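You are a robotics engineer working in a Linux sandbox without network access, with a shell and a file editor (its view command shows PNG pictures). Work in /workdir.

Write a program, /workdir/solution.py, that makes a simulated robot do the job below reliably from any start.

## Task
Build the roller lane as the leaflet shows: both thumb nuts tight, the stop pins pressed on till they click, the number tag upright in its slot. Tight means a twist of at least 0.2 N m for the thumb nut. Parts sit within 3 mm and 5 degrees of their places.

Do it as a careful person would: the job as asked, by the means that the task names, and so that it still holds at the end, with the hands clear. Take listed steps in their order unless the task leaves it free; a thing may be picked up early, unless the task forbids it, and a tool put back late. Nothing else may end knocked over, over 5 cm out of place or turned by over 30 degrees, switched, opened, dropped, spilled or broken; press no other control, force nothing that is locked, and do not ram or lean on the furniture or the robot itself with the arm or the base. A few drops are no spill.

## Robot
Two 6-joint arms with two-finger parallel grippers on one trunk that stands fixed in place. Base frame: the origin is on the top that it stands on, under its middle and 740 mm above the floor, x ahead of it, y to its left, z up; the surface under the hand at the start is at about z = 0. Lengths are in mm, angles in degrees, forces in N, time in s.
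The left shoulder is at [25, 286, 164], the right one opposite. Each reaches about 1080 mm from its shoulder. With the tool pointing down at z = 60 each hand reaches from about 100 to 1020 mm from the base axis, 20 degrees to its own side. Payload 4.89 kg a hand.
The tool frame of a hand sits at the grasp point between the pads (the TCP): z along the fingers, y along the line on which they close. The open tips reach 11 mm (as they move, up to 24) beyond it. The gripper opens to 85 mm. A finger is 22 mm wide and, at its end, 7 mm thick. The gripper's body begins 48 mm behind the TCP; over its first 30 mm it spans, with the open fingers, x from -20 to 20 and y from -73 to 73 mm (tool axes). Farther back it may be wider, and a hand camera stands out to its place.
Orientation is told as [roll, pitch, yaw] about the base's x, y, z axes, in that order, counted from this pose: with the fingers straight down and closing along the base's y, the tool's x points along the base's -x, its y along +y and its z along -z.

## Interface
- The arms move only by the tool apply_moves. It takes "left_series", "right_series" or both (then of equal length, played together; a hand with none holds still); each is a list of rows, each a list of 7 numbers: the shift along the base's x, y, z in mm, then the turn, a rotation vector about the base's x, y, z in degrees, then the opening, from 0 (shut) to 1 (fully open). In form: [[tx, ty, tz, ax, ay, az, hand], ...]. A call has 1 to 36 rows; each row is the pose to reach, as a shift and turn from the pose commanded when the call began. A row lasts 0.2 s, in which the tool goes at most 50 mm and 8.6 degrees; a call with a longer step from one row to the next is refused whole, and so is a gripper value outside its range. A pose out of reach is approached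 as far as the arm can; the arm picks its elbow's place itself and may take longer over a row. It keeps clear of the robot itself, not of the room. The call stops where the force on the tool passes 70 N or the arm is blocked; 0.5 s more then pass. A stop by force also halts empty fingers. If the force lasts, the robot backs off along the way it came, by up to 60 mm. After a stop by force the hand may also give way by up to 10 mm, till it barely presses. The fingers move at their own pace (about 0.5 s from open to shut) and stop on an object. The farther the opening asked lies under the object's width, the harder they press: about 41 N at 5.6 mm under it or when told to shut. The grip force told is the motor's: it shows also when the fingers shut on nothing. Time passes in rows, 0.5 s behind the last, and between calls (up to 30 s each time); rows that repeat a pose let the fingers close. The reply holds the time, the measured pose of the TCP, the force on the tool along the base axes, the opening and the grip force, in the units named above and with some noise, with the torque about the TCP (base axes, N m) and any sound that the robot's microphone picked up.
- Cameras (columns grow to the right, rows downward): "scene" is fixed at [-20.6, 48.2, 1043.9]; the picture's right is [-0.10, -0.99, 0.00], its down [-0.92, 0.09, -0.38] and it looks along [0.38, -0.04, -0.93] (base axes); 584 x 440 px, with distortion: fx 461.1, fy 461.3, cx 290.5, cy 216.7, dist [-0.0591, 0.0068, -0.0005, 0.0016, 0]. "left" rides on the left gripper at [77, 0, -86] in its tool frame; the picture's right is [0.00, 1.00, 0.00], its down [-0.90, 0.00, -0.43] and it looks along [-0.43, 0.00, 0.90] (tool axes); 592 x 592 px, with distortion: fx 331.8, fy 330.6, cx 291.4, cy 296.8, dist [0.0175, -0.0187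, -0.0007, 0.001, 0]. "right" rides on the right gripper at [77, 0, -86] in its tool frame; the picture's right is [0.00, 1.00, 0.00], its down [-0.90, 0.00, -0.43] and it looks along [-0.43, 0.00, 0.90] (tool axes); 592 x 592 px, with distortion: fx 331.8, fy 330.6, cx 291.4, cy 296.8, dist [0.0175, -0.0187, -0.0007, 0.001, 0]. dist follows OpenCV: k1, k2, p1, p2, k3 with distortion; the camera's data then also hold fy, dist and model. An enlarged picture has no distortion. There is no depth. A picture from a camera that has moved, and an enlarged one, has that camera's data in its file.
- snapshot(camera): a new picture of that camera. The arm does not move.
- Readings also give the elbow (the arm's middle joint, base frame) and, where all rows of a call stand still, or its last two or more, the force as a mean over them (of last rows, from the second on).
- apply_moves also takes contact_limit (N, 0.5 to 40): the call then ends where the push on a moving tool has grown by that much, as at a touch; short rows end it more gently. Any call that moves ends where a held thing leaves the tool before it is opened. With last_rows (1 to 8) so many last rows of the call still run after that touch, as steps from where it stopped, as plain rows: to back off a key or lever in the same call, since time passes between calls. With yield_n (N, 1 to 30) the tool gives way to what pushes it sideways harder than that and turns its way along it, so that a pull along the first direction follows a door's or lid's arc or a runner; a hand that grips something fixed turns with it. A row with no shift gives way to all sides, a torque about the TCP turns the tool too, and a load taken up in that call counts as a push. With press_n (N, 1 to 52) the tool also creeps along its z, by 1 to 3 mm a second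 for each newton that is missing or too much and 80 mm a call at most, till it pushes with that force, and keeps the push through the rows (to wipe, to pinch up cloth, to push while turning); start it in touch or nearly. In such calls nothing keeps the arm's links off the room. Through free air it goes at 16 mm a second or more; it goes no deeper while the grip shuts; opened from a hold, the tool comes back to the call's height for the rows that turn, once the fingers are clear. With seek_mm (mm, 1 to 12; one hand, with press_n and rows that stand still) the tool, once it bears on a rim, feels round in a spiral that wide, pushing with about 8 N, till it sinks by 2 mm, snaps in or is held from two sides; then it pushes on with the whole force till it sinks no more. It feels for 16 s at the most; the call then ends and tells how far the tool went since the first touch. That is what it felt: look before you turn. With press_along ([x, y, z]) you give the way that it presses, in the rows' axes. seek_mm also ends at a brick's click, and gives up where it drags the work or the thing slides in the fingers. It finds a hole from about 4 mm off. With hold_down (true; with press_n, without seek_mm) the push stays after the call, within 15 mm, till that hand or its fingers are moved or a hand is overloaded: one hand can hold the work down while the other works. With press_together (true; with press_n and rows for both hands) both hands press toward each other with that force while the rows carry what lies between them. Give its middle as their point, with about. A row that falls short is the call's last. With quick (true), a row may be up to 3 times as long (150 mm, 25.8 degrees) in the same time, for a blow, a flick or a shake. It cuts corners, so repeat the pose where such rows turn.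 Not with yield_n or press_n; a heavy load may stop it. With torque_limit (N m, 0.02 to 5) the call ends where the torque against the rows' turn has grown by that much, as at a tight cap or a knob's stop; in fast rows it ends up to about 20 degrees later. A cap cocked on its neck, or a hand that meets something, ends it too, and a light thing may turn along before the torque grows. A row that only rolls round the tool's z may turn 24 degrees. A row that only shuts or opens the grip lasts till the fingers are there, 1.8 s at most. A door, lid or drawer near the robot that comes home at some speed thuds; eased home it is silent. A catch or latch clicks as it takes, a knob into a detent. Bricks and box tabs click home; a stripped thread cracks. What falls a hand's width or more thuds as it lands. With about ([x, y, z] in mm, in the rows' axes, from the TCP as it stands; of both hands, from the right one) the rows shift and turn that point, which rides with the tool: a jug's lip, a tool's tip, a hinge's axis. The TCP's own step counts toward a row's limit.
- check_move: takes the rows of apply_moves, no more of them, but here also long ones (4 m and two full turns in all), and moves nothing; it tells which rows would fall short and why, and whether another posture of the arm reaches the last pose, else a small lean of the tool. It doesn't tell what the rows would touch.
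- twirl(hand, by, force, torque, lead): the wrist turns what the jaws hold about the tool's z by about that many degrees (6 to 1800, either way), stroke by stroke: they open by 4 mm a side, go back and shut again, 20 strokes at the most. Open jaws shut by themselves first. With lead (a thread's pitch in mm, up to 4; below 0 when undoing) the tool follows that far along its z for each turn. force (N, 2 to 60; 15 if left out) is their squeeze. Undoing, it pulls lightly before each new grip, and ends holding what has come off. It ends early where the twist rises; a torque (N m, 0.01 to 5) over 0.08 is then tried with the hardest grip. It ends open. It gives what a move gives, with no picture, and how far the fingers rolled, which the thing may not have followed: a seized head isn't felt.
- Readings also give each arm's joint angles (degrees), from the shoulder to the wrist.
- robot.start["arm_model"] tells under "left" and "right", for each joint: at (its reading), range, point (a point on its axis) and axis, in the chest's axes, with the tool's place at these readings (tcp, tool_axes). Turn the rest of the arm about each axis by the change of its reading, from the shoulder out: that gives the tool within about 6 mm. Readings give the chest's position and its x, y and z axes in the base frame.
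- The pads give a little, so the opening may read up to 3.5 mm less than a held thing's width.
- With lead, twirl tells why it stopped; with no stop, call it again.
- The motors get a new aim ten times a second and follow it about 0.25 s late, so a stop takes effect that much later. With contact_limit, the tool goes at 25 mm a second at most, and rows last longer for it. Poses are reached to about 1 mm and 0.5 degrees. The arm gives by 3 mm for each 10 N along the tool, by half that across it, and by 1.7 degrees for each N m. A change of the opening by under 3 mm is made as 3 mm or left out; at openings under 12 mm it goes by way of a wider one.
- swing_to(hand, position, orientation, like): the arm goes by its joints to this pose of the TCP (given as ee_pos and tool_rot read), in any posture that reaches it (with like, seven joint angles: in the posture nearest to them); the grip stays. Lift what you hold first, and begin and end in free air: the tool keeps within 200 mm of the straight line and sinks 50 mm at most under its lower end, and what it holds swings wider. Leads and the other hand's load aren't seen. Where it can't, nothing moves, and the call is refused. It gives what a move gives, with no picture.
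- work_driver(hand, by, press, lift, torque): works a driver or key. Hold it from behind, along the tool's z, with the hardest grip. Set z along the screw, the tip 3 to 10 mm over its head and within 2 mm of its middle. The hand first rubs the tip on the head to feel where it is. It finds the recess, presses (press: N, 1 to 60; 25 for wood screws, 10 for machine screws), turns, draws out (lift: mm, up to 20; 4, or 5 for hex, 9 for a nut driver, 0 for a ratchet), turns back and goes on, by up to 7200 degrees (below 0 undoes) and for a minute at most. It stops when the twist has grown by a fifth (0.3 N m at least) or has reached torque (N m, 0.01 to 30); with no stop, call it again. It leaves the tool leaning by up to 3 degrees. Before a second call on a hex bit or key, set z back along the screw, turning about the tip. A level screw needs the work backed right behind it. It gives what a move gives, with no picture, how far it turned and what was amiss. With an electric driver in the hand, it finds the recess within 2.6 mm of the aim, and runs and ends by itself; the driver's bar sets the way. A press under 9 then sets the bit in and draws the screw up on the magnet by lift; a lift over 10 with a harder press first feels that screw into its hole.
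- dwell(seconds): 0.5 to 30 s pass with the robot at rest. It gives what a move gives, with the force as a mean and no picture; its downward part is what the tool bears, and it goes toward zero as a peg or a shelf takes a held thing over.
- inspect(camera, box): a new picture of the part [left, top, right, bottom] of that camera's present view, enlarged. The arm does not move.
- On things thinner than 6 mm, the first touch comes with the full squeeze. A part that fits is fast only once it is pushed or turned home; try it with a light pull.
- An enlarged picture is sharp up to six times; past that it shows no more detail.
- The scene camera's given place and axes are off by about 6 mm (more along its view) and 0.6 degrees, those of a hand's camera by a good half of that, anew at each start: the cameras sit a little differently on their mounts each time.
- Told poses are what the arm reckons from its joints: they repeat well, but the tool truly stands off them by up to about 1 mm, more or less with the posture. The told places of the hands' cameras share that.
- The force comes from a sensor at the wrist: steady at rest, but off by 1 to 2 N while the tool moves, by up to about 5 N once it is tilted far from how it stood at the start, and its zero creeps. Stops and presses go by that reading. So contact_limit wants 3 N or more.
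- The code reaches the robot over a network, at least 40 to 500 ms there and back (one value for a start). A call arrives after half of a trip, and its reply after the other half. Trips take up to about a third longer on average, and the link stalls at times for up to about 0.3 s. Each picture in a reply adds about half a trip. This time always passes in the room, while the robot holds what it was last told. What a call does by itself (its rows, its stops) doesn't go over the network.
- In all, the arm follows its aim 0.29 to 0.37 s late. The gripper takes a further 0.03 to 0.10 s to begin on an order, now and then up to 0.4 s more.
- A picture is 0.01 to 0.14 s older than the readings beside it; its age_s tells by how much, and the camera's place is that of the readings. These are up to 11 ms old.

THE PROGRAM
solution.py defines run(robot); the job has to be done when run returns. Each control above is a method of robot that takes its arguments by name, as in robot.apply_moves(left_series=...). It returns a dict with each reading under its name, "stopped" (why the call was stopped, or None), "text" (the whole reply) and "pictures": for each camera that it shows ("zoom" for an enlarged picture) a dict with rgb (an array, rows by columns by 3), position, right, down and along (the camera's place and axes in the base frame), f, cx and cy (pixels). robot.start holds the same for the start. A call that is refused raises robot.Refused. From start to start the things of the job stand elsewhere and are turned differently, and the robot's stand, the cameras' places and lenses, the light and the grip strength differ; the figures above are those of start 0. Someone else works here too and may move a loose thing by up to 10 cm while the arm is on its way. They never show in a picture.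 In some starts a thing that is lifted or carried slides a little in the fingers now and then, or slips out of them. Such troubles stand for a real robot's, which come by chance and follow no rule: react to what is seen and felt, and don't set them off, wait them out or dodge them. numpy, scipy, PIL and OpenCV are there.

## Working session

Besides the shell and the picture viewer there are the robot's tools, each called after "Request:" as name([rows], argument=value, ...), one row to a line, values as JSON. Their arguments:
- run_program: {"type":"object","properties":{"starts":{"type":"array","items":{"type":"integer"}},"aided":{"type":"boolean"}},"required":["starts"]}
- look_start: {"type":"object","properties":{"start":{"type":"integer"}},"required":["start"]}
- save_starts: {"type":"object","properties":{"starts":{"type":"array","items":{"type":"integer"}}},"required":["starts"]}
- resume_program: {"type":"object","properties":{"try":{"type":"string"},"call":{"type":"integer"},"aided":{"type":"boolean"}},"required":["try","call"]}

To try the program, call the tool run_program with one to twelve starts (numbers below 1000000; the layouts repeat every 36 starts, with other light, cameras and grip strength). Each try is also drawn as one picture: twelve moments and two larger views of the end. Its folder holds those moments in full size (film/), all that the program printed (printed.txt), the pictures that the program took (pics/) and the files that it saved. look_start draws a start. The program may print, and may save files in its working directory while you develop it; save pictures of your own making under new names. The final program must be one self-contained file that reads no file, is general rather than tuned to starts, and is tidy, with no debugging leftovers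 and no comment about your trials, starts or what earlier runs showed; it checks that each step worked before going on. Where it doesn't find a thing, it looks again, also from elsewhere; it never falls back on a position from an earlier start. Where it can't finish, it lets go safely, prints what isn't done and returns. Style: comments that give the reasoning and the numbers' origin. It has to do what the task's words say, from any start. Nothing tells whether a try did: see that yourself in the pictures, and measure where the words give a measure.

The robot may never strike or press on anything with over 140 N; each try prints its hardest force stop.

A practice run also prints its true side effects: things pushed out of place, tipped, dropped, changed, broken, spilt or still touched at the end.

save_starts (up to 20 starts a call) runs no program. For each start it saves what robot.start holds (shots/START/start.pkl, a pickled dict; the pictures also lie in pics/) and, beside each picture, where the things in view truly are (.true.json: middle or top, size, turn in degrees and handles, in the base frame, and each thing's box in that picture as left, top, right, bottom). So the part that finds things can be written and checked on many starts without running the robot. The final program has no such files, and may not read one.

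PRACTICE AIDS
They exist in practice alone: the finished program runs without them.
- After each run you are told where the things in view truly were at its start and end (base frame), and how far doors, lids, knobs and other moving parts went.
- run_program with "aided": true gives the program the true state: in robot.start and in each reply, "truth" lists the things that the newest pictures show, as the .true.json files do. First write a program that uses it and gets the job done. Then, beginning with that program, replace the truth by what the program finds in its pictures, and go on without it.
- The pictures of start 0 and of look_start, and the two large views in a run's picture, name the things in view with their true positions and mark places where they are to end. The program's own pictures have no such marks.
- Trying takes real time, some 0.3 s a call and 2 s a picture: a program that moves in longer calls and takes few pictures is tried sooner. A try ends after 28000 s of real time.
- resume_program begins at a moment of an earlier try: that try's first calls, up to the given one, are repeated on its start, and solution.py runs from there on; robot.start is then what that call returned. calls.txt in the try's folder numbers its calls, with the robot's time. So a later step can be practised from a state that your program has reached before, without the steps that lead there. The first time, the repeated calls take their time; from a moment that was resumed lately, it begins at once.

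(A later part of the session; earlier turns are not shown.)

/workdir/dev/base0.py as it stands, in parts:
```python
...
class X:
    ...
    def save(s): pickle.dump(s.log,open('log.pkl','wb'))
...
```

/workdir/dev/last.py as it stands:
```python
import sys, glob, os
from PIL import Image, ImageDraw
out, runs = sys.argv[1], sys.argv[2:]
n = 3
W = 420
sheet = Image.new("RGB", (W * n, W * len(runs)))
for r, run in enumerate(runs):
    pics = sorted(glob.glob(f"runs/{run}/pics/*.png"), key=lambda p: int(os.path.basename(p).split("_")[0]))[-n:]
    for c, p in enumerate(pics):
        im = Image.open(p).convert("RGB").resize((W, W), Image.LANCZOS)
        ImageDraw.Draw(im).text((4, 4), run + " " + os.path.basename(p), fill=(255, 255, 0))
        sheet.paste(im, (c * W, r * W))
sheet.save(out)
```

View /workdir/tmp/fin_a.png

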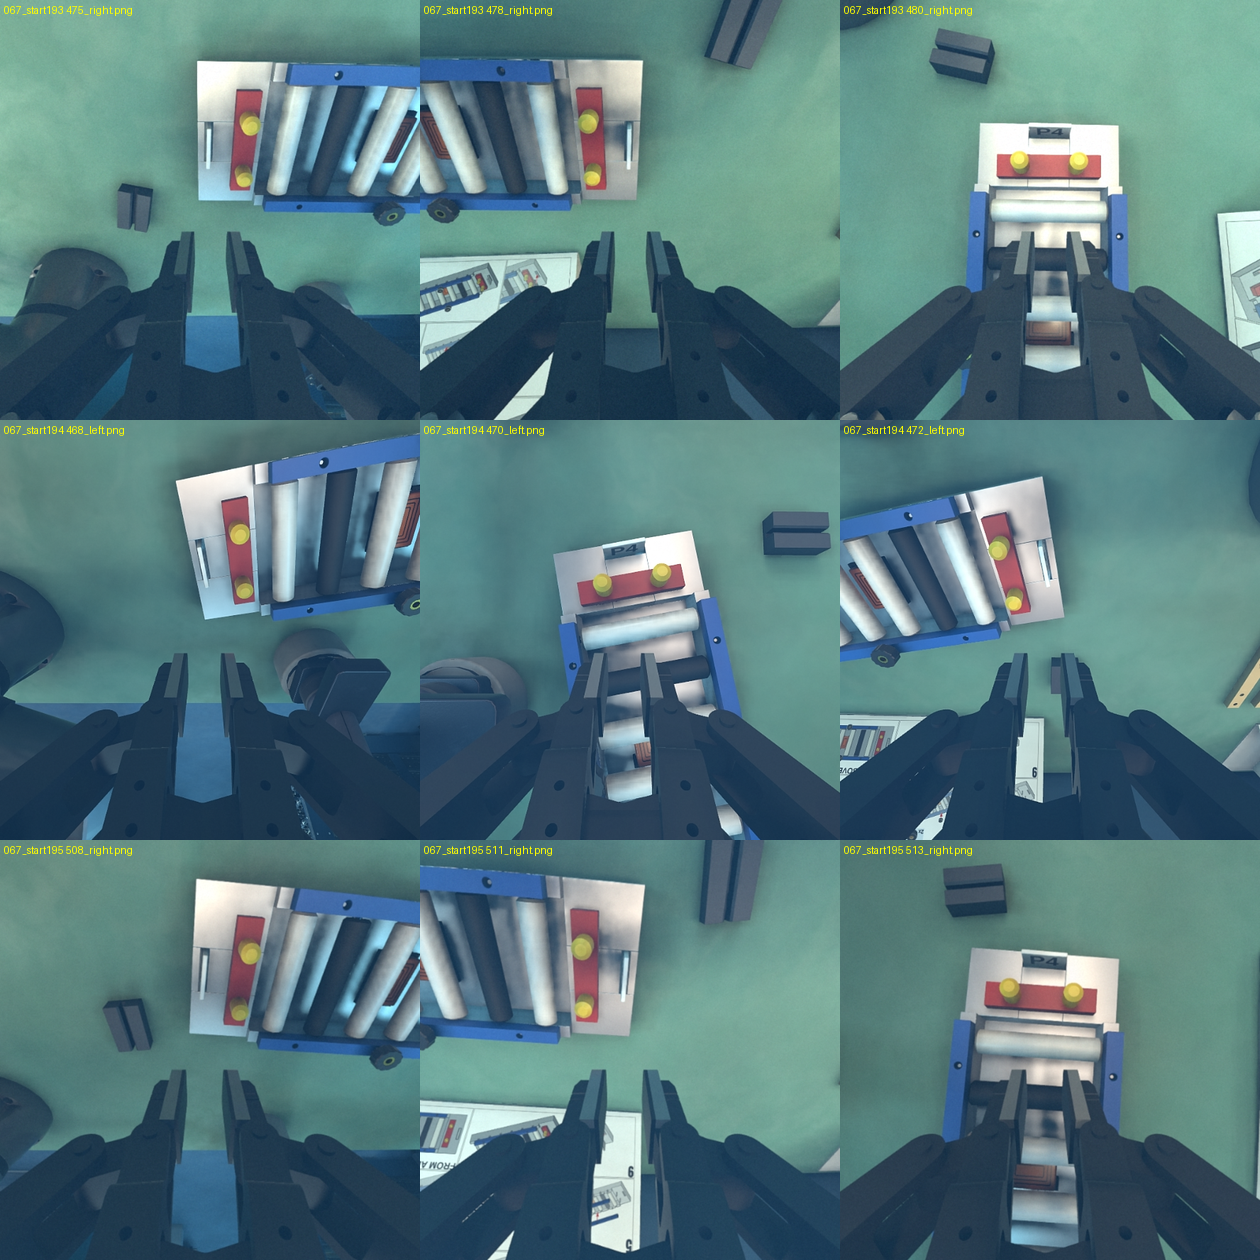

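View /workdir/tmp/fin_b.png

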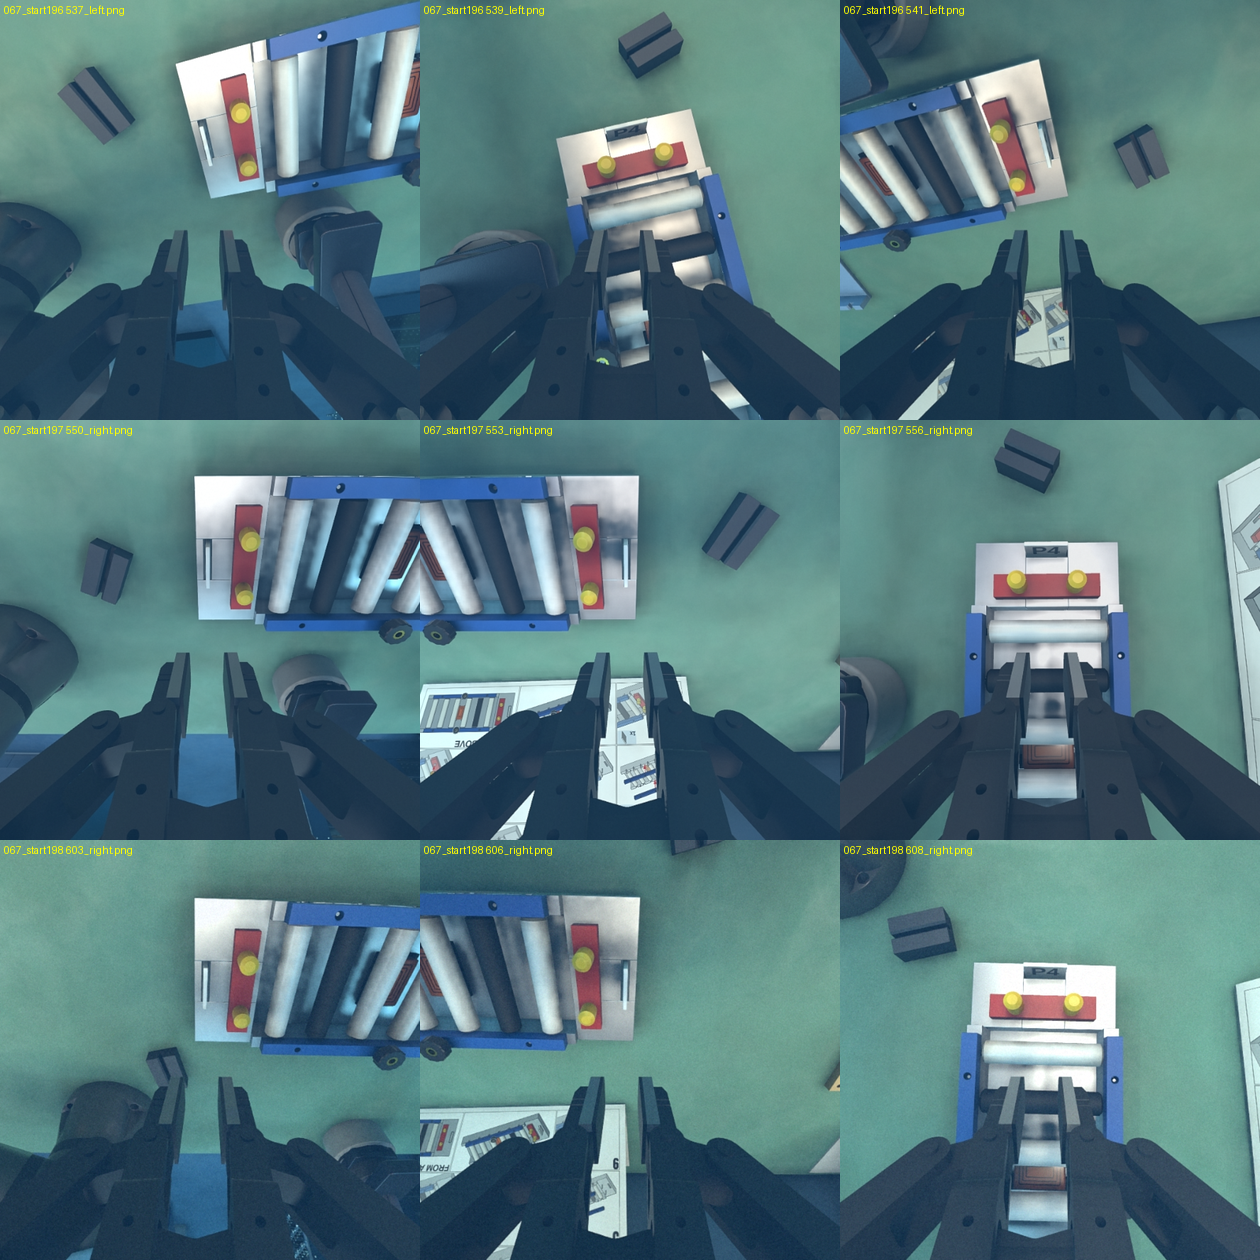

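Request:
run_program(starts=[199,200,201,202,203,204], aided=false)

```text
start 199: the program ran to its end; ended at 1149 s after 442 calls; force stops 0; side effects: none; picture: runs/068_start199/film.png
truly, at the start (base frame, mm): lane frame middle [181.0, -9.0, 33.0], turned -88.0 degrees; tag reader middle [355.0, 417.0, 8.0], turned 84.0 degrees; lane roller middle [244.0, -282.0, 24.0], turned -98.0 degrees; brake roller middle [222.0, -448.0, 24.0], turned -98.0 degrees; lane roller middle [239.0, -324.0, 24.0], turned -98.0 degrees; lane roller middle [233.0, -365.0, 24.0], turned -98.0 degrees; lane roller middle [228.0, -407.0, 24.0], turned -98.0 degrees; lane roller middle [217.0, -490.0, 24.0], turned -98.0 degrees; guide rail middle [314.0, -39.0, 7.0], turned -102.0 degrees; guide rail middle [412.0, -25.0, 7.0], turned -104.0 degrees; stop bar middle [190.0, 390.0, 6.0], turned -100.0 degrees; number tag middle [279.0, 237.0, 24.0], turned -28.0 degrees; thumb nut middle [431.0, 309.0, 9.0], turned 156.0 degrees; stop pin middle [330.0, 167.0, 11.0], turned 86.0 degrees; thumb nut middle [105.0, 205.0, 9.0], turned -24.0 degrees; stop pin middle [370.0, 364.0, 11.0], turned -178.0 degrees
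truly, at the end (base frame, mm): lane frame middle [181.0, -10.0, 33.0], turned -88.0 degrees; tag reader middle [181.0, -37.0, 15.0], turned 92.0 degrees; lane roller middle [182.0, -14.0, 35.0], turned -88.0 degrees; brake roller middle [178.0, 32.0, 35.0], turned -88.0 degrees; lane roller middle [186.0, -151.0, 35.0], turned -88.0 degrees; lane roller middle [184.0, -106.0, 35.0], turned 92.0 degrees; lane roller middle [183.0, -60.0, 35.0], turned 92.0 degrees; lane roller middle [178.0, 78.0, 35.0], turned -88.0 degrees; guide rail middle [118.0, -39.0, 47.0], turned -88.0 degrees; guide rail middle [246.0, -34.0, 47.0], turned -88.0 degrees; stop bar middle [177.0, 121.0, 36.0], turned -87.0 degrees; number tag middle [174.0, 157.0, 34.0], turned -178.0 degrees; thumb nut middle [245.0, -35.0, 62.0], turned -180.0 degrees; stop pin middle [202.0, 122.0, 53.0], turned 87.0 degrees; thumb nut middle [118.0, -39.0, 62.0], turned 88.0 degrees; stop pin middle [150.0, 120.0, 53.0], turned -178.0 degrees
The lane is built.

start 200: the program ran to its end; ended at 1221 s after 471 calls; force stops 0; side effects: none; picture: runs/068_start200/film.png
truly, at the start (base frame, mm): lane frame middle [203.0, -60.0, 33.0], turned -107.0 degrees; tag reader middle [586.0, 225.0, 8.0], turned 96.0 degrees; lane roller middle [330.0, -292.0, 24.0], turned -89.0 degrees; brake roller middle [333.0, -460.0, 24.0], turned -89.0 degrees; lane roller middle [330.0, -334.0, 24.0], turned -89.0 degrees; lane roller middle [331.0, -376.0, 24.0], turned -89.0 degrees; lane roller middle [332.0, -418.0, 24.0], turned -89.0 degrees; lane roller middle [334.0, -502.0, 24.0], turned -89.0 degrees; guide rail middle [397.0, -15.0, 7.0], turned -90.0 degrees; guide rail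 middle [472.0, -42.0, 7.0], turned 97.0 degrees; stop bar middle [434.0, 277.0, 6.0], turned 174.0 degrees; number tag middle [328.0, 224.0, 24.0], turned -24.0 degrees; thumb nut middle [344.0, 316.0, 9.0], turned -102.0 degrees; stop pin middle [159.0, 166.0, 11.0], turned 142.0 degrees; thumb nut middle [438.0, 155.0, 9.0], turned -150.0 degrees; stop pin middle [201.0, 240.0, 11.0], turned -95.0 degrees
truly, at the end (base frame, mm): lane frame middle [202.0, -60.0, 33.0], turned -107.0 degrees; tag reader middle [194.0, -87.0, 15.0], turned 73.0 degrees; lane roller middle [201.0, -65.0, 35.0], turned -107.0 degrees; brake roller middle [215.0, -21.0, 35.0], turned -107.0 degrees; lane roller middle [188.0, -109.0, 35.0], turned -107.0 degrees; lane roller middle [174.0, -153.0, 35.0], turned -107.0 degrees; lane roller middle [162.0, -197.0, 35.0], turned -107.0 degrees; lane roller middle [228.0, 23.0, 35.0], turned -107.0 degrees; guide rail middle [133.0, -68.0, 47.0], turned -107.0 degrees; guide rail middle [255.0, -105.0, 47.0], turned 73.0 degrees; stop bar middle [239.0, 64.0, 36.0], turned 74.0 degrees; number tag middle [250.0, 99.0, 34.0], turned -17.0 degrees; thumb nut middle [133.0, -68.0, 62.0], turned -67.0 degrees; stop pin middle [265.0, 57.0, 53.0], turned 125.0 degrees; thumb nut middle [255.0, -105.0, 62.0], turned -124.0 degrees; stop pin middle [215.0, 72.0, 53.0], turned -99.0 degrees
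lane roller: it slipped out of the fingers
guide rail: it slipped out of the fingers
The lane is built.

start 201: the program ran to its end; ended at 1097 s after 431 calls; force stops 0; side effects: none; picture: runs/068_start201/film.png
truly, at the start (base frame, mm): lane frame middle [248.0, -75.0, 33.0], turned -97.0 degrees; tag reader middle [342.0, 199.0, 8.0], turned -155.0 degrees; lane roller middle [338.0, -330.0, 24.0], turned -99.0 degrees; brake roller middle [313.0, -496.0, 24.0], turned -99.0 degrees; lane roller middle [332.0, -372.0, 24.0], turned -99.0 degrees; lane roller middle [325.0, -413.0, 24.0], turned -99.0 degrees; lane roller middle [319.0, -455.0, 24.0], turned -99.0 degrees; lane roller middle [306.0, -538.0, 24.0], turned -99.0 degrees; guide rail middle [366.0, -70.0, 7.0], turned -91.0 degrees; guide rail middle [403.0, -40.0, 7.0], turned -91.0 degrees; stop bar middle [405.0, 353.0, 6.0], turned -139.0 degrees; number tag middle [153.0, 167.0, 24.0], turned 8.0 degrees; thumb nut middle [328.0, 296.0, 9.0], turned 91.0 degrees; stop pin middle [129.0, 101.0, 11.0], turned -92.0 degrees; thumb nut middle [39.0, 183.0, 9.0], turned -40.0 degrees; stop pin middle [419.0, 143.0, 11.0], turned -43.0 degrees
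truly, at the end (base frame, mm): lane frame middle [247.0, -75.0, 33.0], turned -97.0 degrees; tag reader middle [244.0, -103.0, 15.0], turned 83.0 degrees; lane roller middle [247.0, -79.0, 35.0], turned -97.0 degrees; brake roller middle [253.0, -34.0, 35.0], turned -97.0 degrees; lane roller middle [241.0, -125.0, 35.0], turned -98.0 degrees; lane roller middle [235.0, -171.0, 35.0], turned -97.0 degrees; lane roller middle [229.0, -216.0, 35.0], turned -97.0 degrees; lane roller middle [258.0, 12.0, 35.0], turned -97.0 degrees; guide rail middle [307.0, -110.0, 47.0], turned -97.0 degrees; guide rail middle [181.0, -94.0, 47.0], turned -98.0 degrees; stop bar middle [264.0, 54.0, 36.0], turned 83.0 degrees; number tag middle [269.0, 89.0, 34.0], turned -7.0 degrees; thumb nut middle [180.0, -94.0, 62.0], turned 108.0 degrees; stop pin middle [290.0, 51.0, 53.0], turned -107.0 degrees; thumb nut middle [307.0, -111.0, 62.0], turned -49.0 degrees; stop pin middle [238.0, 58.0, 53.0], turned -33.0 degrees
number tag: it slipped out of the fingers
The lane is built.

start 202: the program ran to its end; ended at 1130 s after 453 calls; force stops 0; side effects: none; picture: runs/068_start202/film.png
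truly, at the start (base frame, mm): lane frame middle [314.0, -18.0, 33.0], turned -88.0 degrees; tag reader middle [269.0, 317.0, 8.0], turned 105.0 degrees; lane roller middle [267.0, -296.0, 24.0], turned -89.0 degrees; brake roller middle [271.0, -464.0, 24.0], turned -89.0 degrees; lane roller middle [268.0, -338.0, 24.0], turned -89.0 degrees; lane roller middle [269.0, -380.0, 24.0], turned -89.0 degrees; lane roller middle [270.0, -422.0, 24.0], turned -89.0 degrees; lane roller middle [272.0, -506.0, 24.0], turned -89.0 degrees; guide rail middle [421.0, 7.0, 7.0], turned -89.0 degrees; guide rail middle [485.0, 42.0, 7.0], turned -96.0 degrees; stop bar middle [567.0, 315.0, 6.0], turned 131.0 degrees; number tag middle [389.0, 234.0, 24.0], turned 22.0 degrees; thumb nut middle [476.0, 314.0, 9.0], turned 62.0 degrees; stop pin middle [450.0, 247.0, 11.0], turned -113.0 degrees; thumb nut middle [128.0, 186.0, 9.0], turned -3.0 degrees; stop pin middle [262.0, 379.0, 11.0], turned 76.0 degrees
truly, at the end (base frame, mm): lane frame middle [313.0, -19.0, 33.0], turned -88.0 degrees; tag reader middle [314.0, -47.0, 15.0], turned 93.0 degrees; lane roller middle [314.0, -23.0, 35.0], turned -87.0 degrees; brake roller middle [312.0, 22.0, 35.0], turned -88.0 degrees; lane roller middle [318.0, -162.0, 35.0], turned 92.0 degrees; lane roller middle [317.0, -115.0, 35.0], turned 92.0 degrees; lane roller middle [315.0, -69.0, 35.0], turned 92.0 degrees; lane roller middle [310.0, 68.0, 35.0], turned -88.0 degrees; guide rail middle [378.0, -44.0, 47.0], turned -88.0 degrees; guide rail middle [250.0, -49.0, 47.0], turned -87.0 degrees; stop bar middle [308.0, 111.0, 36.0], turned 93.0 degrees; number tag middle [306.0, 147.0, 34.0], turned 3.0 degrees; thumb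 nut middle [378.0, -44.0, 62.0], turned 88.0 degrees; stop pin middle [281.0, 110.0, 53.0], turned -140.0 degrees; thumb nut middle [250.0, -49.0, 62.0], turned 7.0 degrees; stop pin middle [333.0, 112.0, 53.0], turned 70.0 degrees
stop bar: the fingers shut to 0 mm
The lane is built.

start 203: the program ran to its end; ended at 1229 s after 488 calls; force stops 0; side effects: none; picture: runs/068_start203/film.png
truly, at the start (base frame, mm): lane frame middle [313.0, -13.0, 33.0], turned -88.0 degrees; tag reader middle [237.0, 233.0, 8.0], turned -122.0 degrees; lane roller middle [320.0, -272.0, 24.0], turned -95.0 degrees; brake roller middle [305.0, -439.0, 24.0], turned -95.0 degrees; lane roller middle [316.0, -314.0, 24.0], turned -95.0 degrees; lane roller middle [312.0, -356.0, 24.0], turned -95.0 degrees; lane roller middle [308.0, -398.0, 24.0], turned -95.0 degrees; lane roller middle [301.0, -481.0, 24.0], turned -95.0 degrees; guide rail middle [416.0, -20.0, 7.0], turned -91.0 degrees; guide rail middle [602.0, -268.0, 7.0], turned -84.0 degrees; stop bar middle [389.0, 258.0, 6.0], turned 14.0 degrees; number tag middle [317.0, 281.0, 24.0], turned -13.0 degrees; stop pin middle [216.0, 409.0, 11.0], turned -107.0 degrees; thumb nut middle [238.0, 340.0, 9.0], turned -32.0 degrees; stop pin middle [445.0, 386.0, 11.0], turned 165.0 degrees; leaflet middle [542.0, 93.0, 133.0], turned -89.0 degrees
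truly, at the end (base frame, mm): lane frame middle [312.0, -14.0, 33.0], turned -88.0 degrees; tag reader middle [314.0, -42.0, 15.0], turned -88.0 degrees; lane roller middle [313.0, -18.0, 35.0], turned -88.0 degrees; brake roller middle [312.0, 28.0, 35.0], turned -88.0 degrees; lane roller middle [310.0, 73.0, 35.0], turned -89.0 degrees; lane roller middle [315.0, -110.0, 35.0], turned -88.0 degrees; lane roller middle [317.0, -156.0, 35.0], turned -88.0 degrees; lane roller middle [315.0, -65.0, 35.0], turned -88.0 degrees; guide rail middle [378.0, -40.0, 47.0], turned -89.0 degrees; guide rail middle [250.0, -42.0, 47.0], turned 92.0 degrees; stop bar middle [308.0, 117.0, 36.0], turned -88.0 degrees; number tag middle [308.0, 153.0, 34.0], turned 2.0 degrees; thumb nut middle [377.0, -40.0, 62.0], turned 135.0 degrees; stop pin middle [335.0, 117.0, 53.0], turned 150.0 degrees; thumb nut middle [249.0, -43.0, 62.0], turned -19.0 degrees; stop pin middle [283.0, 116.0, 53.0], turned 159.0 degrees
tag reader: it slipped out of the fingers
The lane is built.

start 204: the program ran to its end; ended at 1133 s after 451 calls; force stops 0; side effects: none; picture: runs/068_start204/film.png
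truly, at the start (base frame, mm): lane frame middle [183.0, 101.0, 33.0], turned 88.0 degrees; tag reader middle [494.0, 506.0, 8.0], turned 93.0 degrees; lane roller middle [296.0, -174.0, 24.0], turned -89.0 degrees; brake roller middle [300.0, -342.0, 24.0], turned -89.0 degrees; lane roller middle [297.0, -216.0, 24.0], turned -89.0 degrees; lane roller middle [298.0, -258.0, 24.0], turned -89.0 degrees; lane roller middle [299.0, -300.0, 24.0], turned -89.0 degrees; lane roller middle [300.0, -384.0, 24.0], turned -89.0 degrees; guide rail middle [360.0, 94.0, 7.0], turned -81.0 degrees; guide rail middle [430.0, 90.0, 7.0], turned -81.0 degrees; stop bar middle [468.0, 312.0, 6.0], turned 16.0 degrees; number tag middle [302.0, 376.0, 24.0], turned 0.0 degrees; thumb nut middle [269.0, 315.0, 9.0], turned -118.0 degrees; stop pin middle [359.0, 274.0, 11.0], turned 105.0 degrees; thumb nut middle [287.0, 444.0, 9.0], turned -128.0 degrees; stop pin middle [395.0, 406.0, 11.0], turned 112.0 degrees
truly, at the end (base frame, mm): lane frame middle [182.0, 100.0, 33.0], turned 88.0 degrees; tag reader middle [182.0, 127.0, 15.0], turned 88.0 degrees; lane roller middle [183.0, 105.0, 35.0], turned -92.0 degrees; brake roller middle [181.0, 59.0, 35.0], turned -91.0 degrees; lane roller middle [184.0, 151.0, 35.0], turned -92.0 degrees; lane roller middle [186.0, 196.0, 35.0], turned -92.0 degrees; lane roller middle [186.0, 243.0, 35.0], turned 88.0 degrees; lane roller middle [180.0, 13.0, 35.0], turned -92.0 degrees; guide rail middle [246.0, 126.0, 47.0], turned -92.0 degrees; guide rail middle [119.0, 129.0, 47.0], turned -92.0 degrees; thumb nut middle [247.0, 126.0, 62.0], turned -86.0 degrees
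The lane is built.
```

```bash
cd /workdir && python3 dev/last.py tmp/fin_a.png 068_start199 068_start200 068_start201 && python3 dev/last.py tmp/fin_b.png 068_start202 068_start203 068_start204
cat > tmp/ends2.txt <<'EOF'
199: lane frame middle [181.0, -10.0, 33.0], turned -88.0 degrees; tag reader middle [181.0, -37.0, 15.0], turned 92.0 degrees; lane roller middle [182.0, -14.0, 35.0], turned -88.0 degrees; brake roller middle [178.0, 32.0, 35.0], turned -88.0 degrees; lane roller middle [186.0, -151.0, 35.0], turned -88.0 degrees; lane roller middle [184.0, -106.0, 35.0], turned 92.0 degrees; lane roller middle [183.0, -60.0, 35.0], turned 92.0 degrees; lane roller middle [178.0, 78.0, 35.0], turned -88.0 degrees; guide rail middle [118.0, -39.0, 47.0], turned -88.0 degrees; guide rail middle [246.0, -34.0, 47.0], turned -88.0 degrees; stop bar middle [177.0, 121.0, 36.0], turned -87.0 degrees; number tag middle [174.0, 157.0, 34.0], turned -178.0 degrees; thumb nut middle [245.0, -35.0, 62.0], turned -180.0 degrees; stop pin middle [202.0, 122.0, 53.0], turned 87.0 degrees; thumb nut middle [118.0, -39.0, 62.0], turned 88.0 degrees; stop pin middle [150.0, 120.0, 53.0], turned -178.0 degrees
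200: lane frame middle [202.0, -60.0, 33.0], turned -107.0 degrees; tag reader middle [194.0, -87.0, 15.0], turned 73.0 degrees; lane roller middle [201.0, -65.0, 35.0], turned -107.0 degrees; brake roller middle [215.0, -21.0, 35.0], turned -107.0 degrees; lane roller middle [188.0, -109.0, 35.0], turned -107.0 degrees; lane roller middle [174.0, -153.0, 35.0], turned -107.0 degrees; lane roller middle [162.0, -197.0, 35.0], turned -107.0 degrees; lane roller middle [228.0, 23.0, 35.0], turned -107.0 degrees; guide rail middle [133.0, -68.0, 47.0], turned -107.0 degrees; guide rail middle [255.0, -105.0, 47.0], turned 73.0 degrees; stop bar middle [239.0, 64.0, 36.0], turned 74.0 degrees; number tag middle [250.0, 99.0, 34.0], turned -17.0 degrees; thumb nut middle [133.0, -68.0, 62.0], turned -67.0 degrees; stop pin middle [265.0, 57.0, 53.0], turned 125.0 degrees; thumb nut middle [255.0, -105.0, 62.0], turned -124.0 degrees; stop pin middle [215.0, 72.0, 53.0], turned -99.0 degrees
201: lane frame middle [247.0, -75.0, 33.0], turned -97.0 degrees; tag reader middle [244.0, -103.0, 15.0], turned 83.0 degrees; lane roller middle [247.0, -79.0, 35.0], turned -97.0 degrees; brake roller middle [253.0, -34.0, 35.0], turned -97.0 degrees; lane roller middle [241.0, -125.0, 35.0], turned -98.0 degrees; lane roller middle [235.0, -171.0, 35.0], turned -97.0 degrees; lane roller middle [229.0, -216.0, 35.0], turned -97.0 degrees; lane roller middle [258.0, 12.0, 35.0], turned -97.0 degrees; guide rail middle [307.0, -110.0, 47.0], turned -97.0 degrees; guide rail middle [181.0, -94.0, 47.0], turned -98.0 degrees; stop bar middle [264.0, 54.0, 36.0], turned 83.0 degrees; number tag middle [269.0, 89.0, 34.0], turned -7.0 degrees; thumb nut middle [180.0, -94.0, 62.0], turned 108.0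 degrees; stop pin middle [290.0, 51.0, 53.0], turned -107.0 degrees; thumb nut middle [307.0, -111.0, 62.0], turned -49.0 degrees; stop pin middle [238.0, 58.0, 53.0], turned -33.0 degrees
202: lane frame middle [313.0, -19.0, 33.0], turned -88.0 degrees; tag reader middle [314.0, -47.0, 15.0], turned 93.0 degrees; lane roller middle [314.0, -23.0, 35.0], turned -87.0 degrees; brake roller middle [312.0, 22.0, 35.0], turned -88.0 degrees; lane roller middle [318.0, -162.0, 35.0], turned 92.0 degrees; lane roller middle [317.0, -115.0, 35.0], turned 92.0 degrees; lane roller middle [315.0, -69.0, 35.0], turned 92.0 degrees; lane roller middle [310.0, 68.0, 35.0], turned -88.0 degrees; guide rail middle [378.0, -44.0, 47.0], turned -88.0 degrees; guide rail middle [250.0, -49.0, 47.0], turned -87.0 degrees; stop bar middle [308.0, 111.0, 36.0], turned 93.0 degrees; number tag middle [306.0, 147.0, 34.0], turned 3.0 degrees; thumb nut middle [378.0, -44.0, 62.0], turned 88.0 degrees; stop pin middle [281.0, 110.0, 53.0], turned -140.0 degrees; thumb nut middle [250.0, -49.0, 62.0], turned 7.0 degrees; stop pin middle [333.0, 112.0, 53.0], turned 70.0 degrees
203: lane frame middle [312.0, -14.0, 33.0], turned -88.0 degrees; tag reader middle [314.0, -42.0, 15.0], turned -88.0 degrees; lane roller middle [313.0, -18.0, 35.0], turned -88.0 degrees; brake roller middle [312.0, 28.0, 35.0], turned -88.0 degrees; lane roller middle [310.0, 73.0, 35.0], turned -89.0 degrees; lane roller middle [315.0, -110.0, 35.0], turned -88.0 degrees; lane roller middle [317.0, -156.0, 35.0], turned -88.0 degrees; lane roller middle [315.0, -65.0, 35.0], turned -88.0 degrees; guide rail middle [378.0, -40.0, 47.0], turned -89.0 degrees; guide rail middle [250.0, -42.0, 47.0], turned 92.0 degrees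; stop bar middle [308.0, 117.0, 36.0], turned -88.0 degrees; number tag middle [308.0, 153.0, 34.0], turned 2.0 degrees; thumb nut middle [377.0, -40.0, 62.0], turned 135.0 degrees; stop pin middle [335.0, 117.0, 53.0], turned 150.0 degrees; thumb nut middle [249.0, -43.0, 62.0], turned -19.0 degrees; stop pin middle [283.0, 116.0, 53.0], turned 159.0 degrees
204: lane frame middle [182.0, 100.0, 33.0], turned 88.0 degrees; tag reader middle [182.0, 127.0, 15.0], turned 88.0 degrees; lane roller middle [183.0, 105.0, 35.0], turned -92.0 degrees; brake roller middle [181.0, 59.0, 35.0], turned -91.0 degrees; lane roller middle [184.0, 151.0, 35.0], turned -92.0 degrees; lane roller middle [186.0, 196.0, 35.0], turned -92.0 degrees; lane roller middle [186.0, 243.0, 35.0], turned 88.0 degrees; lane roller middle [180.0, 13.0, 35.0], turned -92.0 degrees; guide rail middle [246.0, 126.0, 47.0], turned -92.0 degrees; guide rail middle [119.0, 129.0, 47.0], turned -92.0 degrees; thumb nut middle [247.0, 126.0, 62.0], turned -86.0 degrees
EOF
python3 dev/endcheck.py tmp/ends2.txt
```

```text
199 15 parts; worst 1.3 mm brake roller ; worst turn 0.9
200 15 parts; worst 0.9 mm stop bar ; worst turn 0.7
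201 15 parts; worst 1.1 mm number tag ; worst turn 0.6
202 15 parts; worst 1.1 mm lane roller ; worst turn 0.7
203 15 parts; worst 1.3 mm guide rail ; worst turn 0.6
204 10 parts; worst 1.3 mm lane roller ; worst turn 0.6
```

View /workdir/runs/068_start204/film.png

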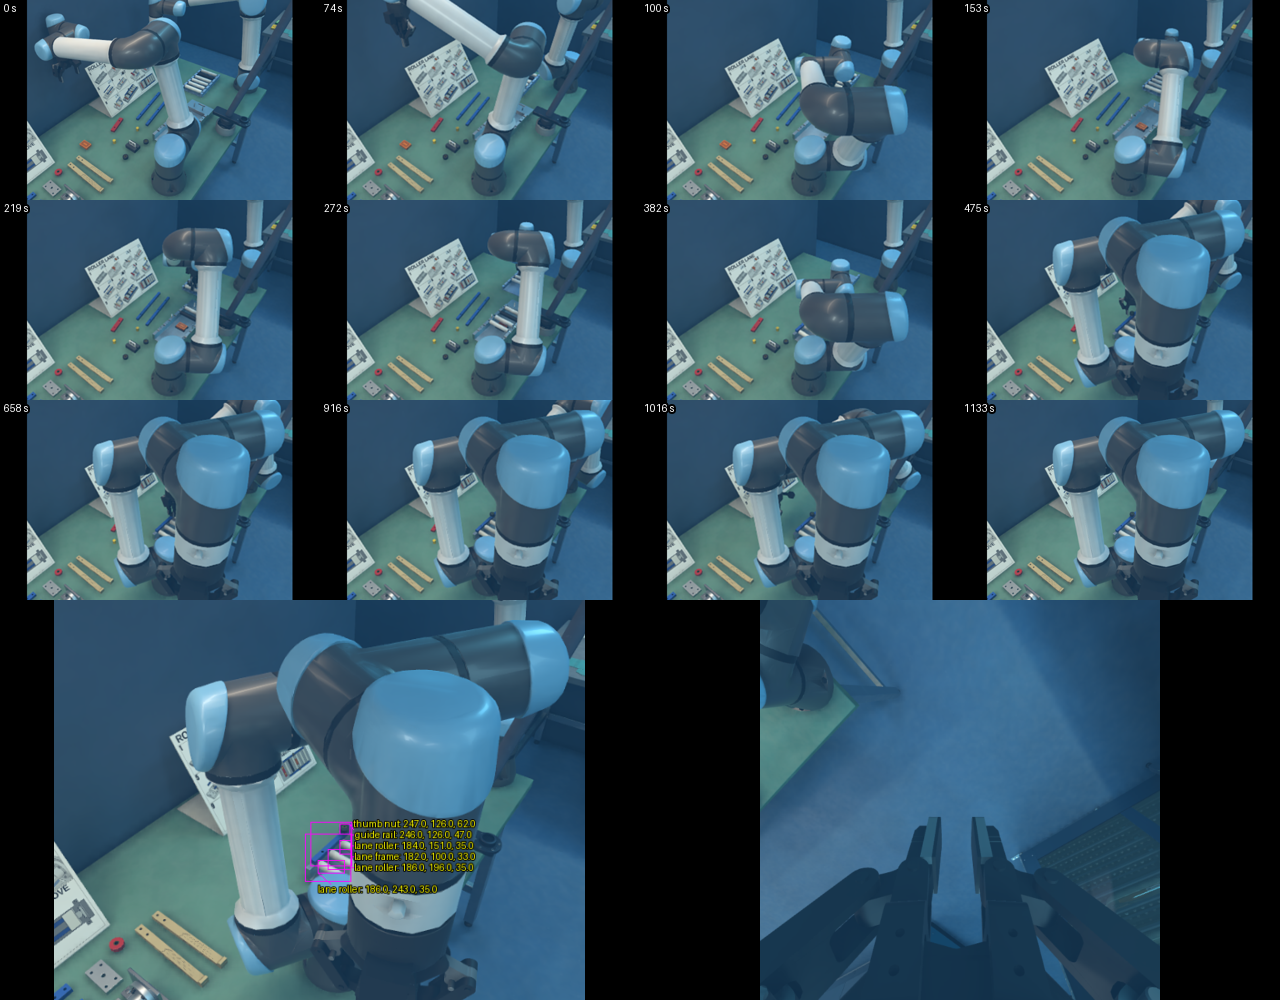

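View /workdir/tmp/fin_b.png

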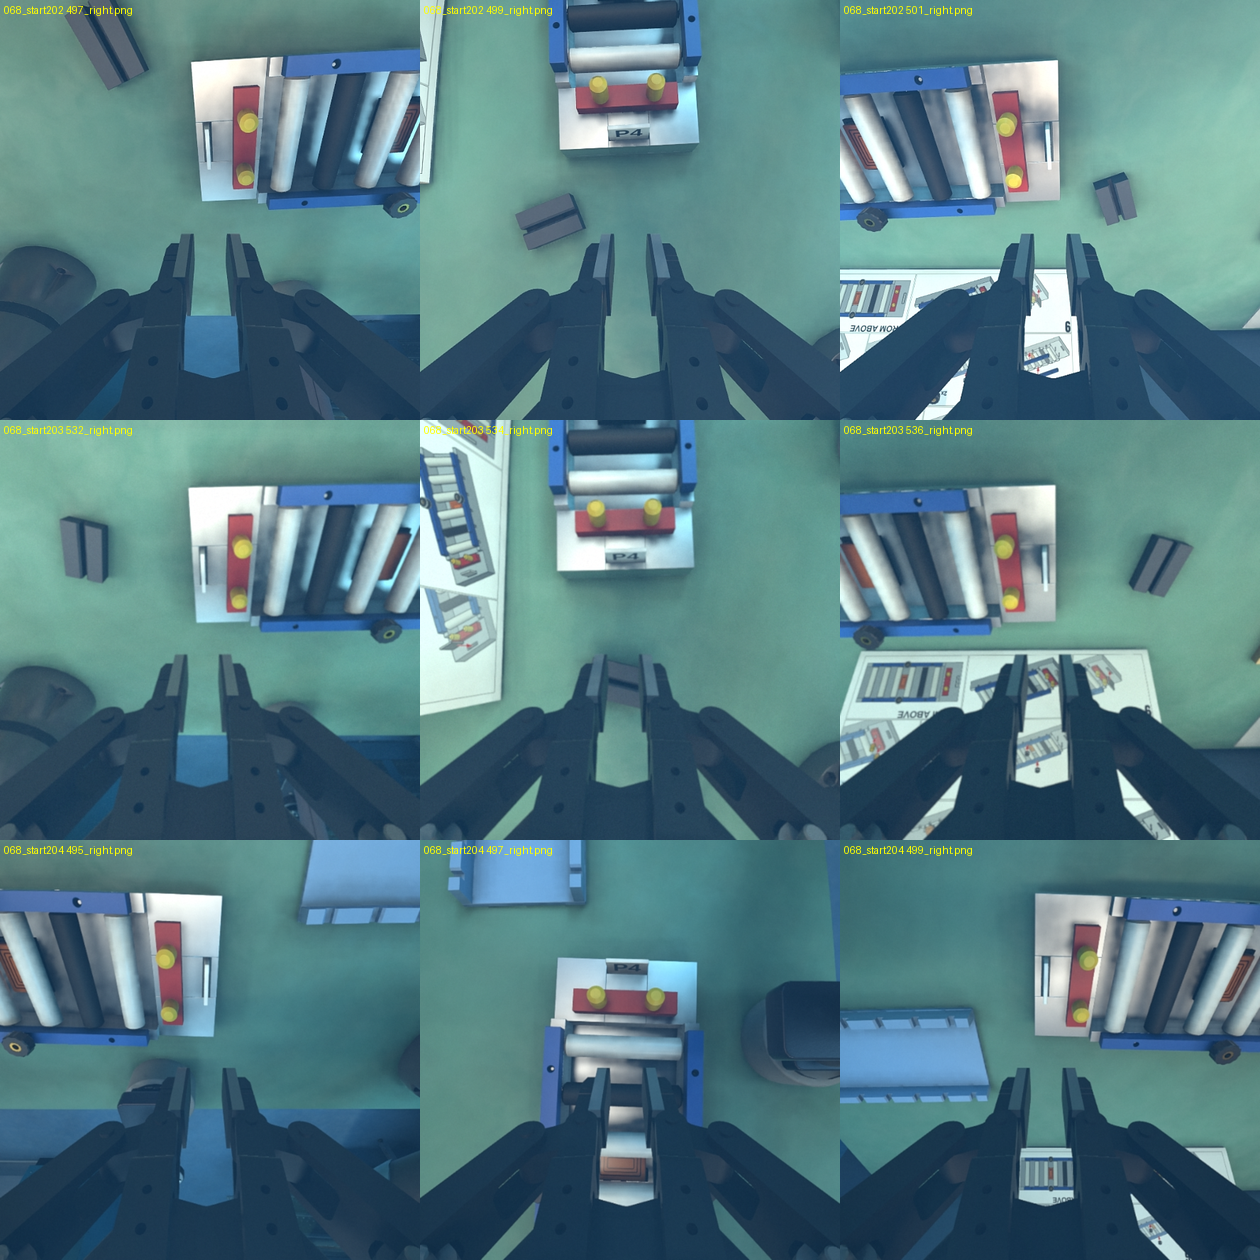

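View /workdir/tmp/fin_a.png

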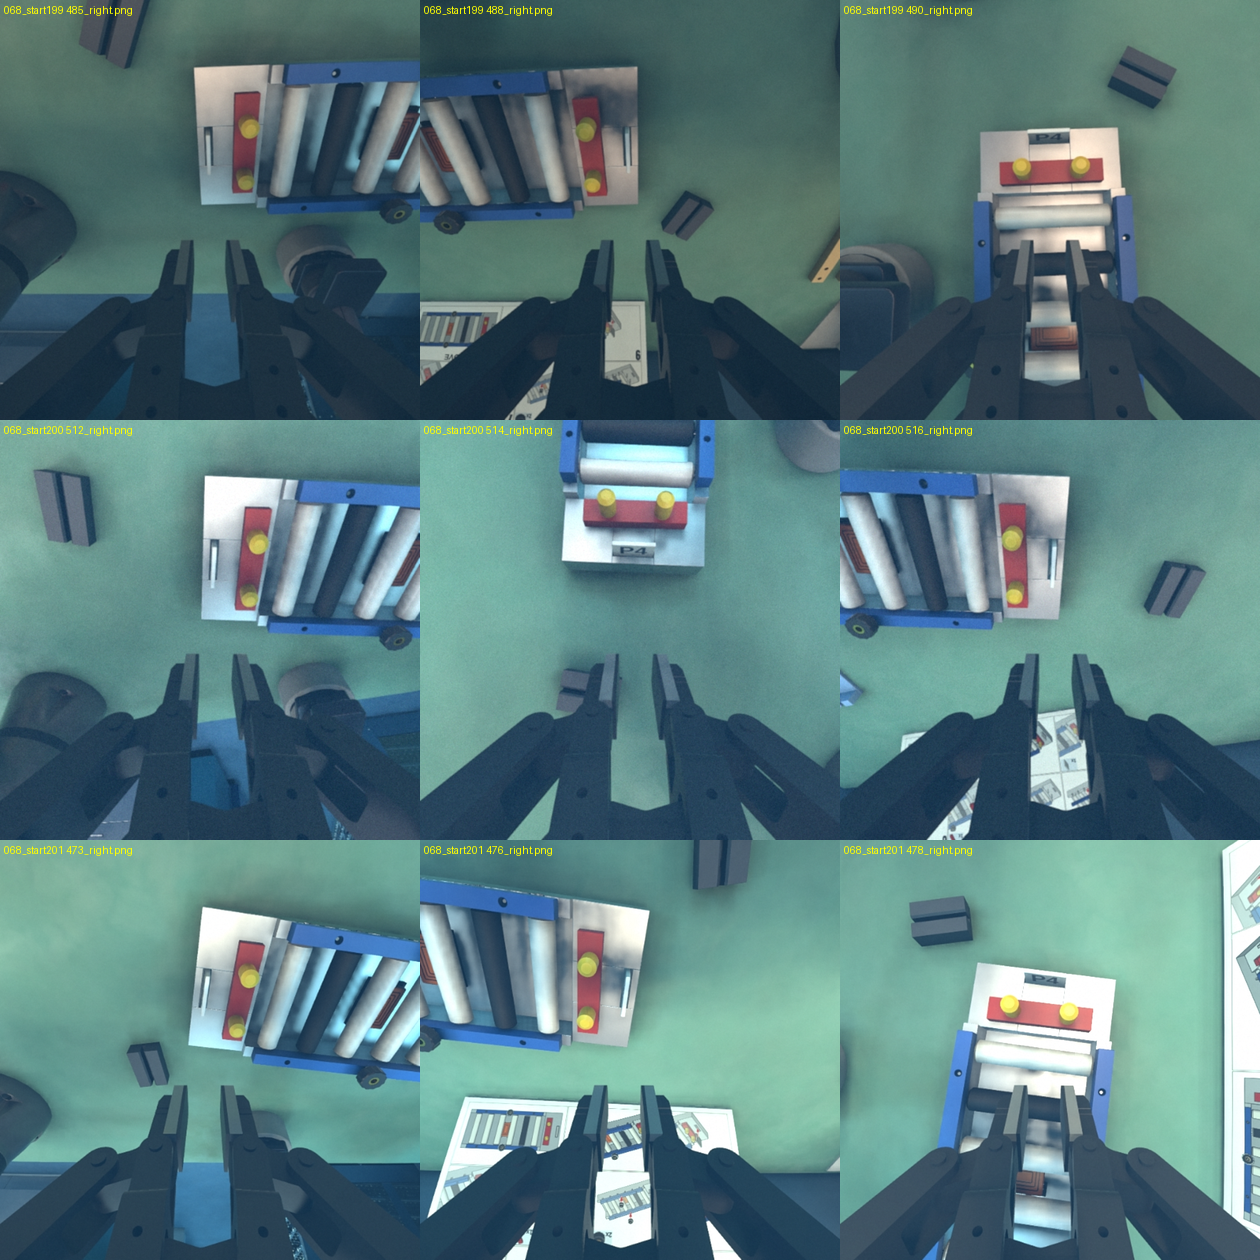

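```bash
cd /workdir && ls runs/068_start203/pics | grep png | head -40 | tr '\n' ' '; cat dev/sheet.py; python3 - <<'EOF'
from PIL import Image
a = Image.open('/workdir/runs/068_start203/pics/532_right.png').convert('RGB').crop((452,110,592,250)).resize((560,560), Image.LANCZOS)
b = Image.open('/workdir/runs/068_start202/pics/497_right.png').convert('RGB').crop((452,110,592,250)).resize((560,560), Image.LANCZOS)
s = Image.new('RGB',(1120,560)); s.paste(a,(0,0)); s.paste(b,(560,0)); s.save('/workdir/tmp/rd.png')
EOF
```

```text
000_left.png 000_right.png 000_scene.png 006_left.png 009_left.png 011_left.png 014_left.png 018_right.png 022_right.png 025_right.png 030_right.png 033_right.png 036_right.png 038_right.png 041_right.png 045_right.png 055_right.png 058_right.png 060_right.png 064_right.png 075_right.png 084_right.png 086_right.png 097_right.png 105_right.png 107_right.png 117_right.png 124_right.png 127_right.png 136_right.png 143_right.png 146_right.png 155_right.png 164_right.png 166_right.png 175_right.png 182_right.png 185_right.png 193_right.png 201_right.png import sys, glob, os
from PIL import Image, ImageDraw
out, run, nums = sys.argv[1], sys.argv[2], sys.argv[3:]
n = 4 if len(nums) > 6 else 3
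W = 1400 // n
sheet = Image.new("RGB", (W * n, W * ((len(nums) + n - 1) // n)))
for k, num in enumerate(nums):
    p = glob.glob(f"runs/{run}/pics/{int(num):03d}_*.png")[0]
    im = Image.open(p).convert("RGB").resize((W, W), Image.LANCZOS)
    ImageDraw.Draw(im).text((4, 4), os.path.basename(p), fill=(255, 255, 0))
    sheet.paste(im, (k % n * W, k // n * W))
sheet.save(out)
```

View /workdir/tmp/rd.png

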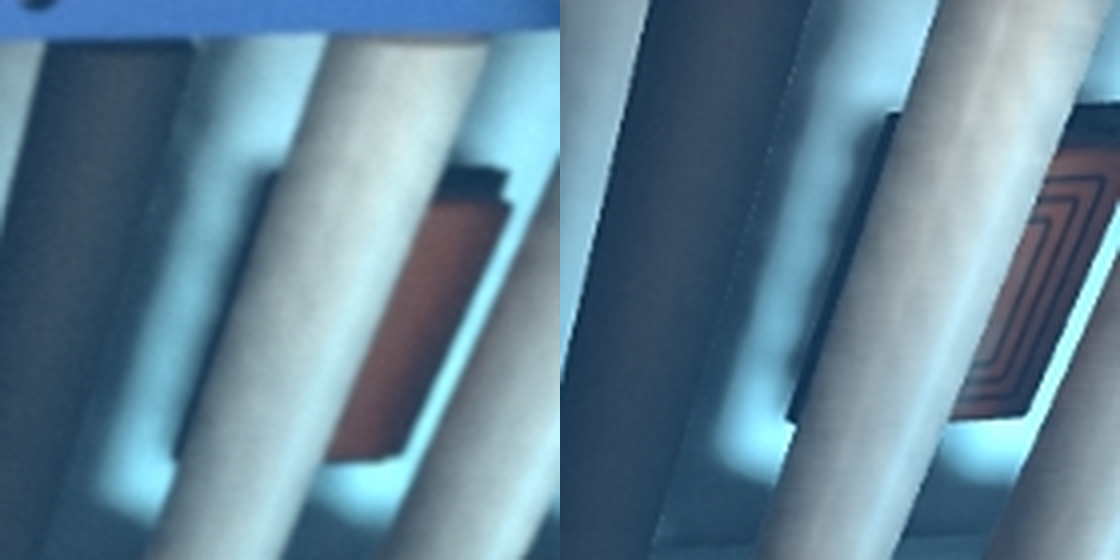

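```bash
cd /workdir && python3 dev/sheet.py tmp/s.png 068_start203 41 45 55 58 60 64 75 84
```

```text
(no output)
```

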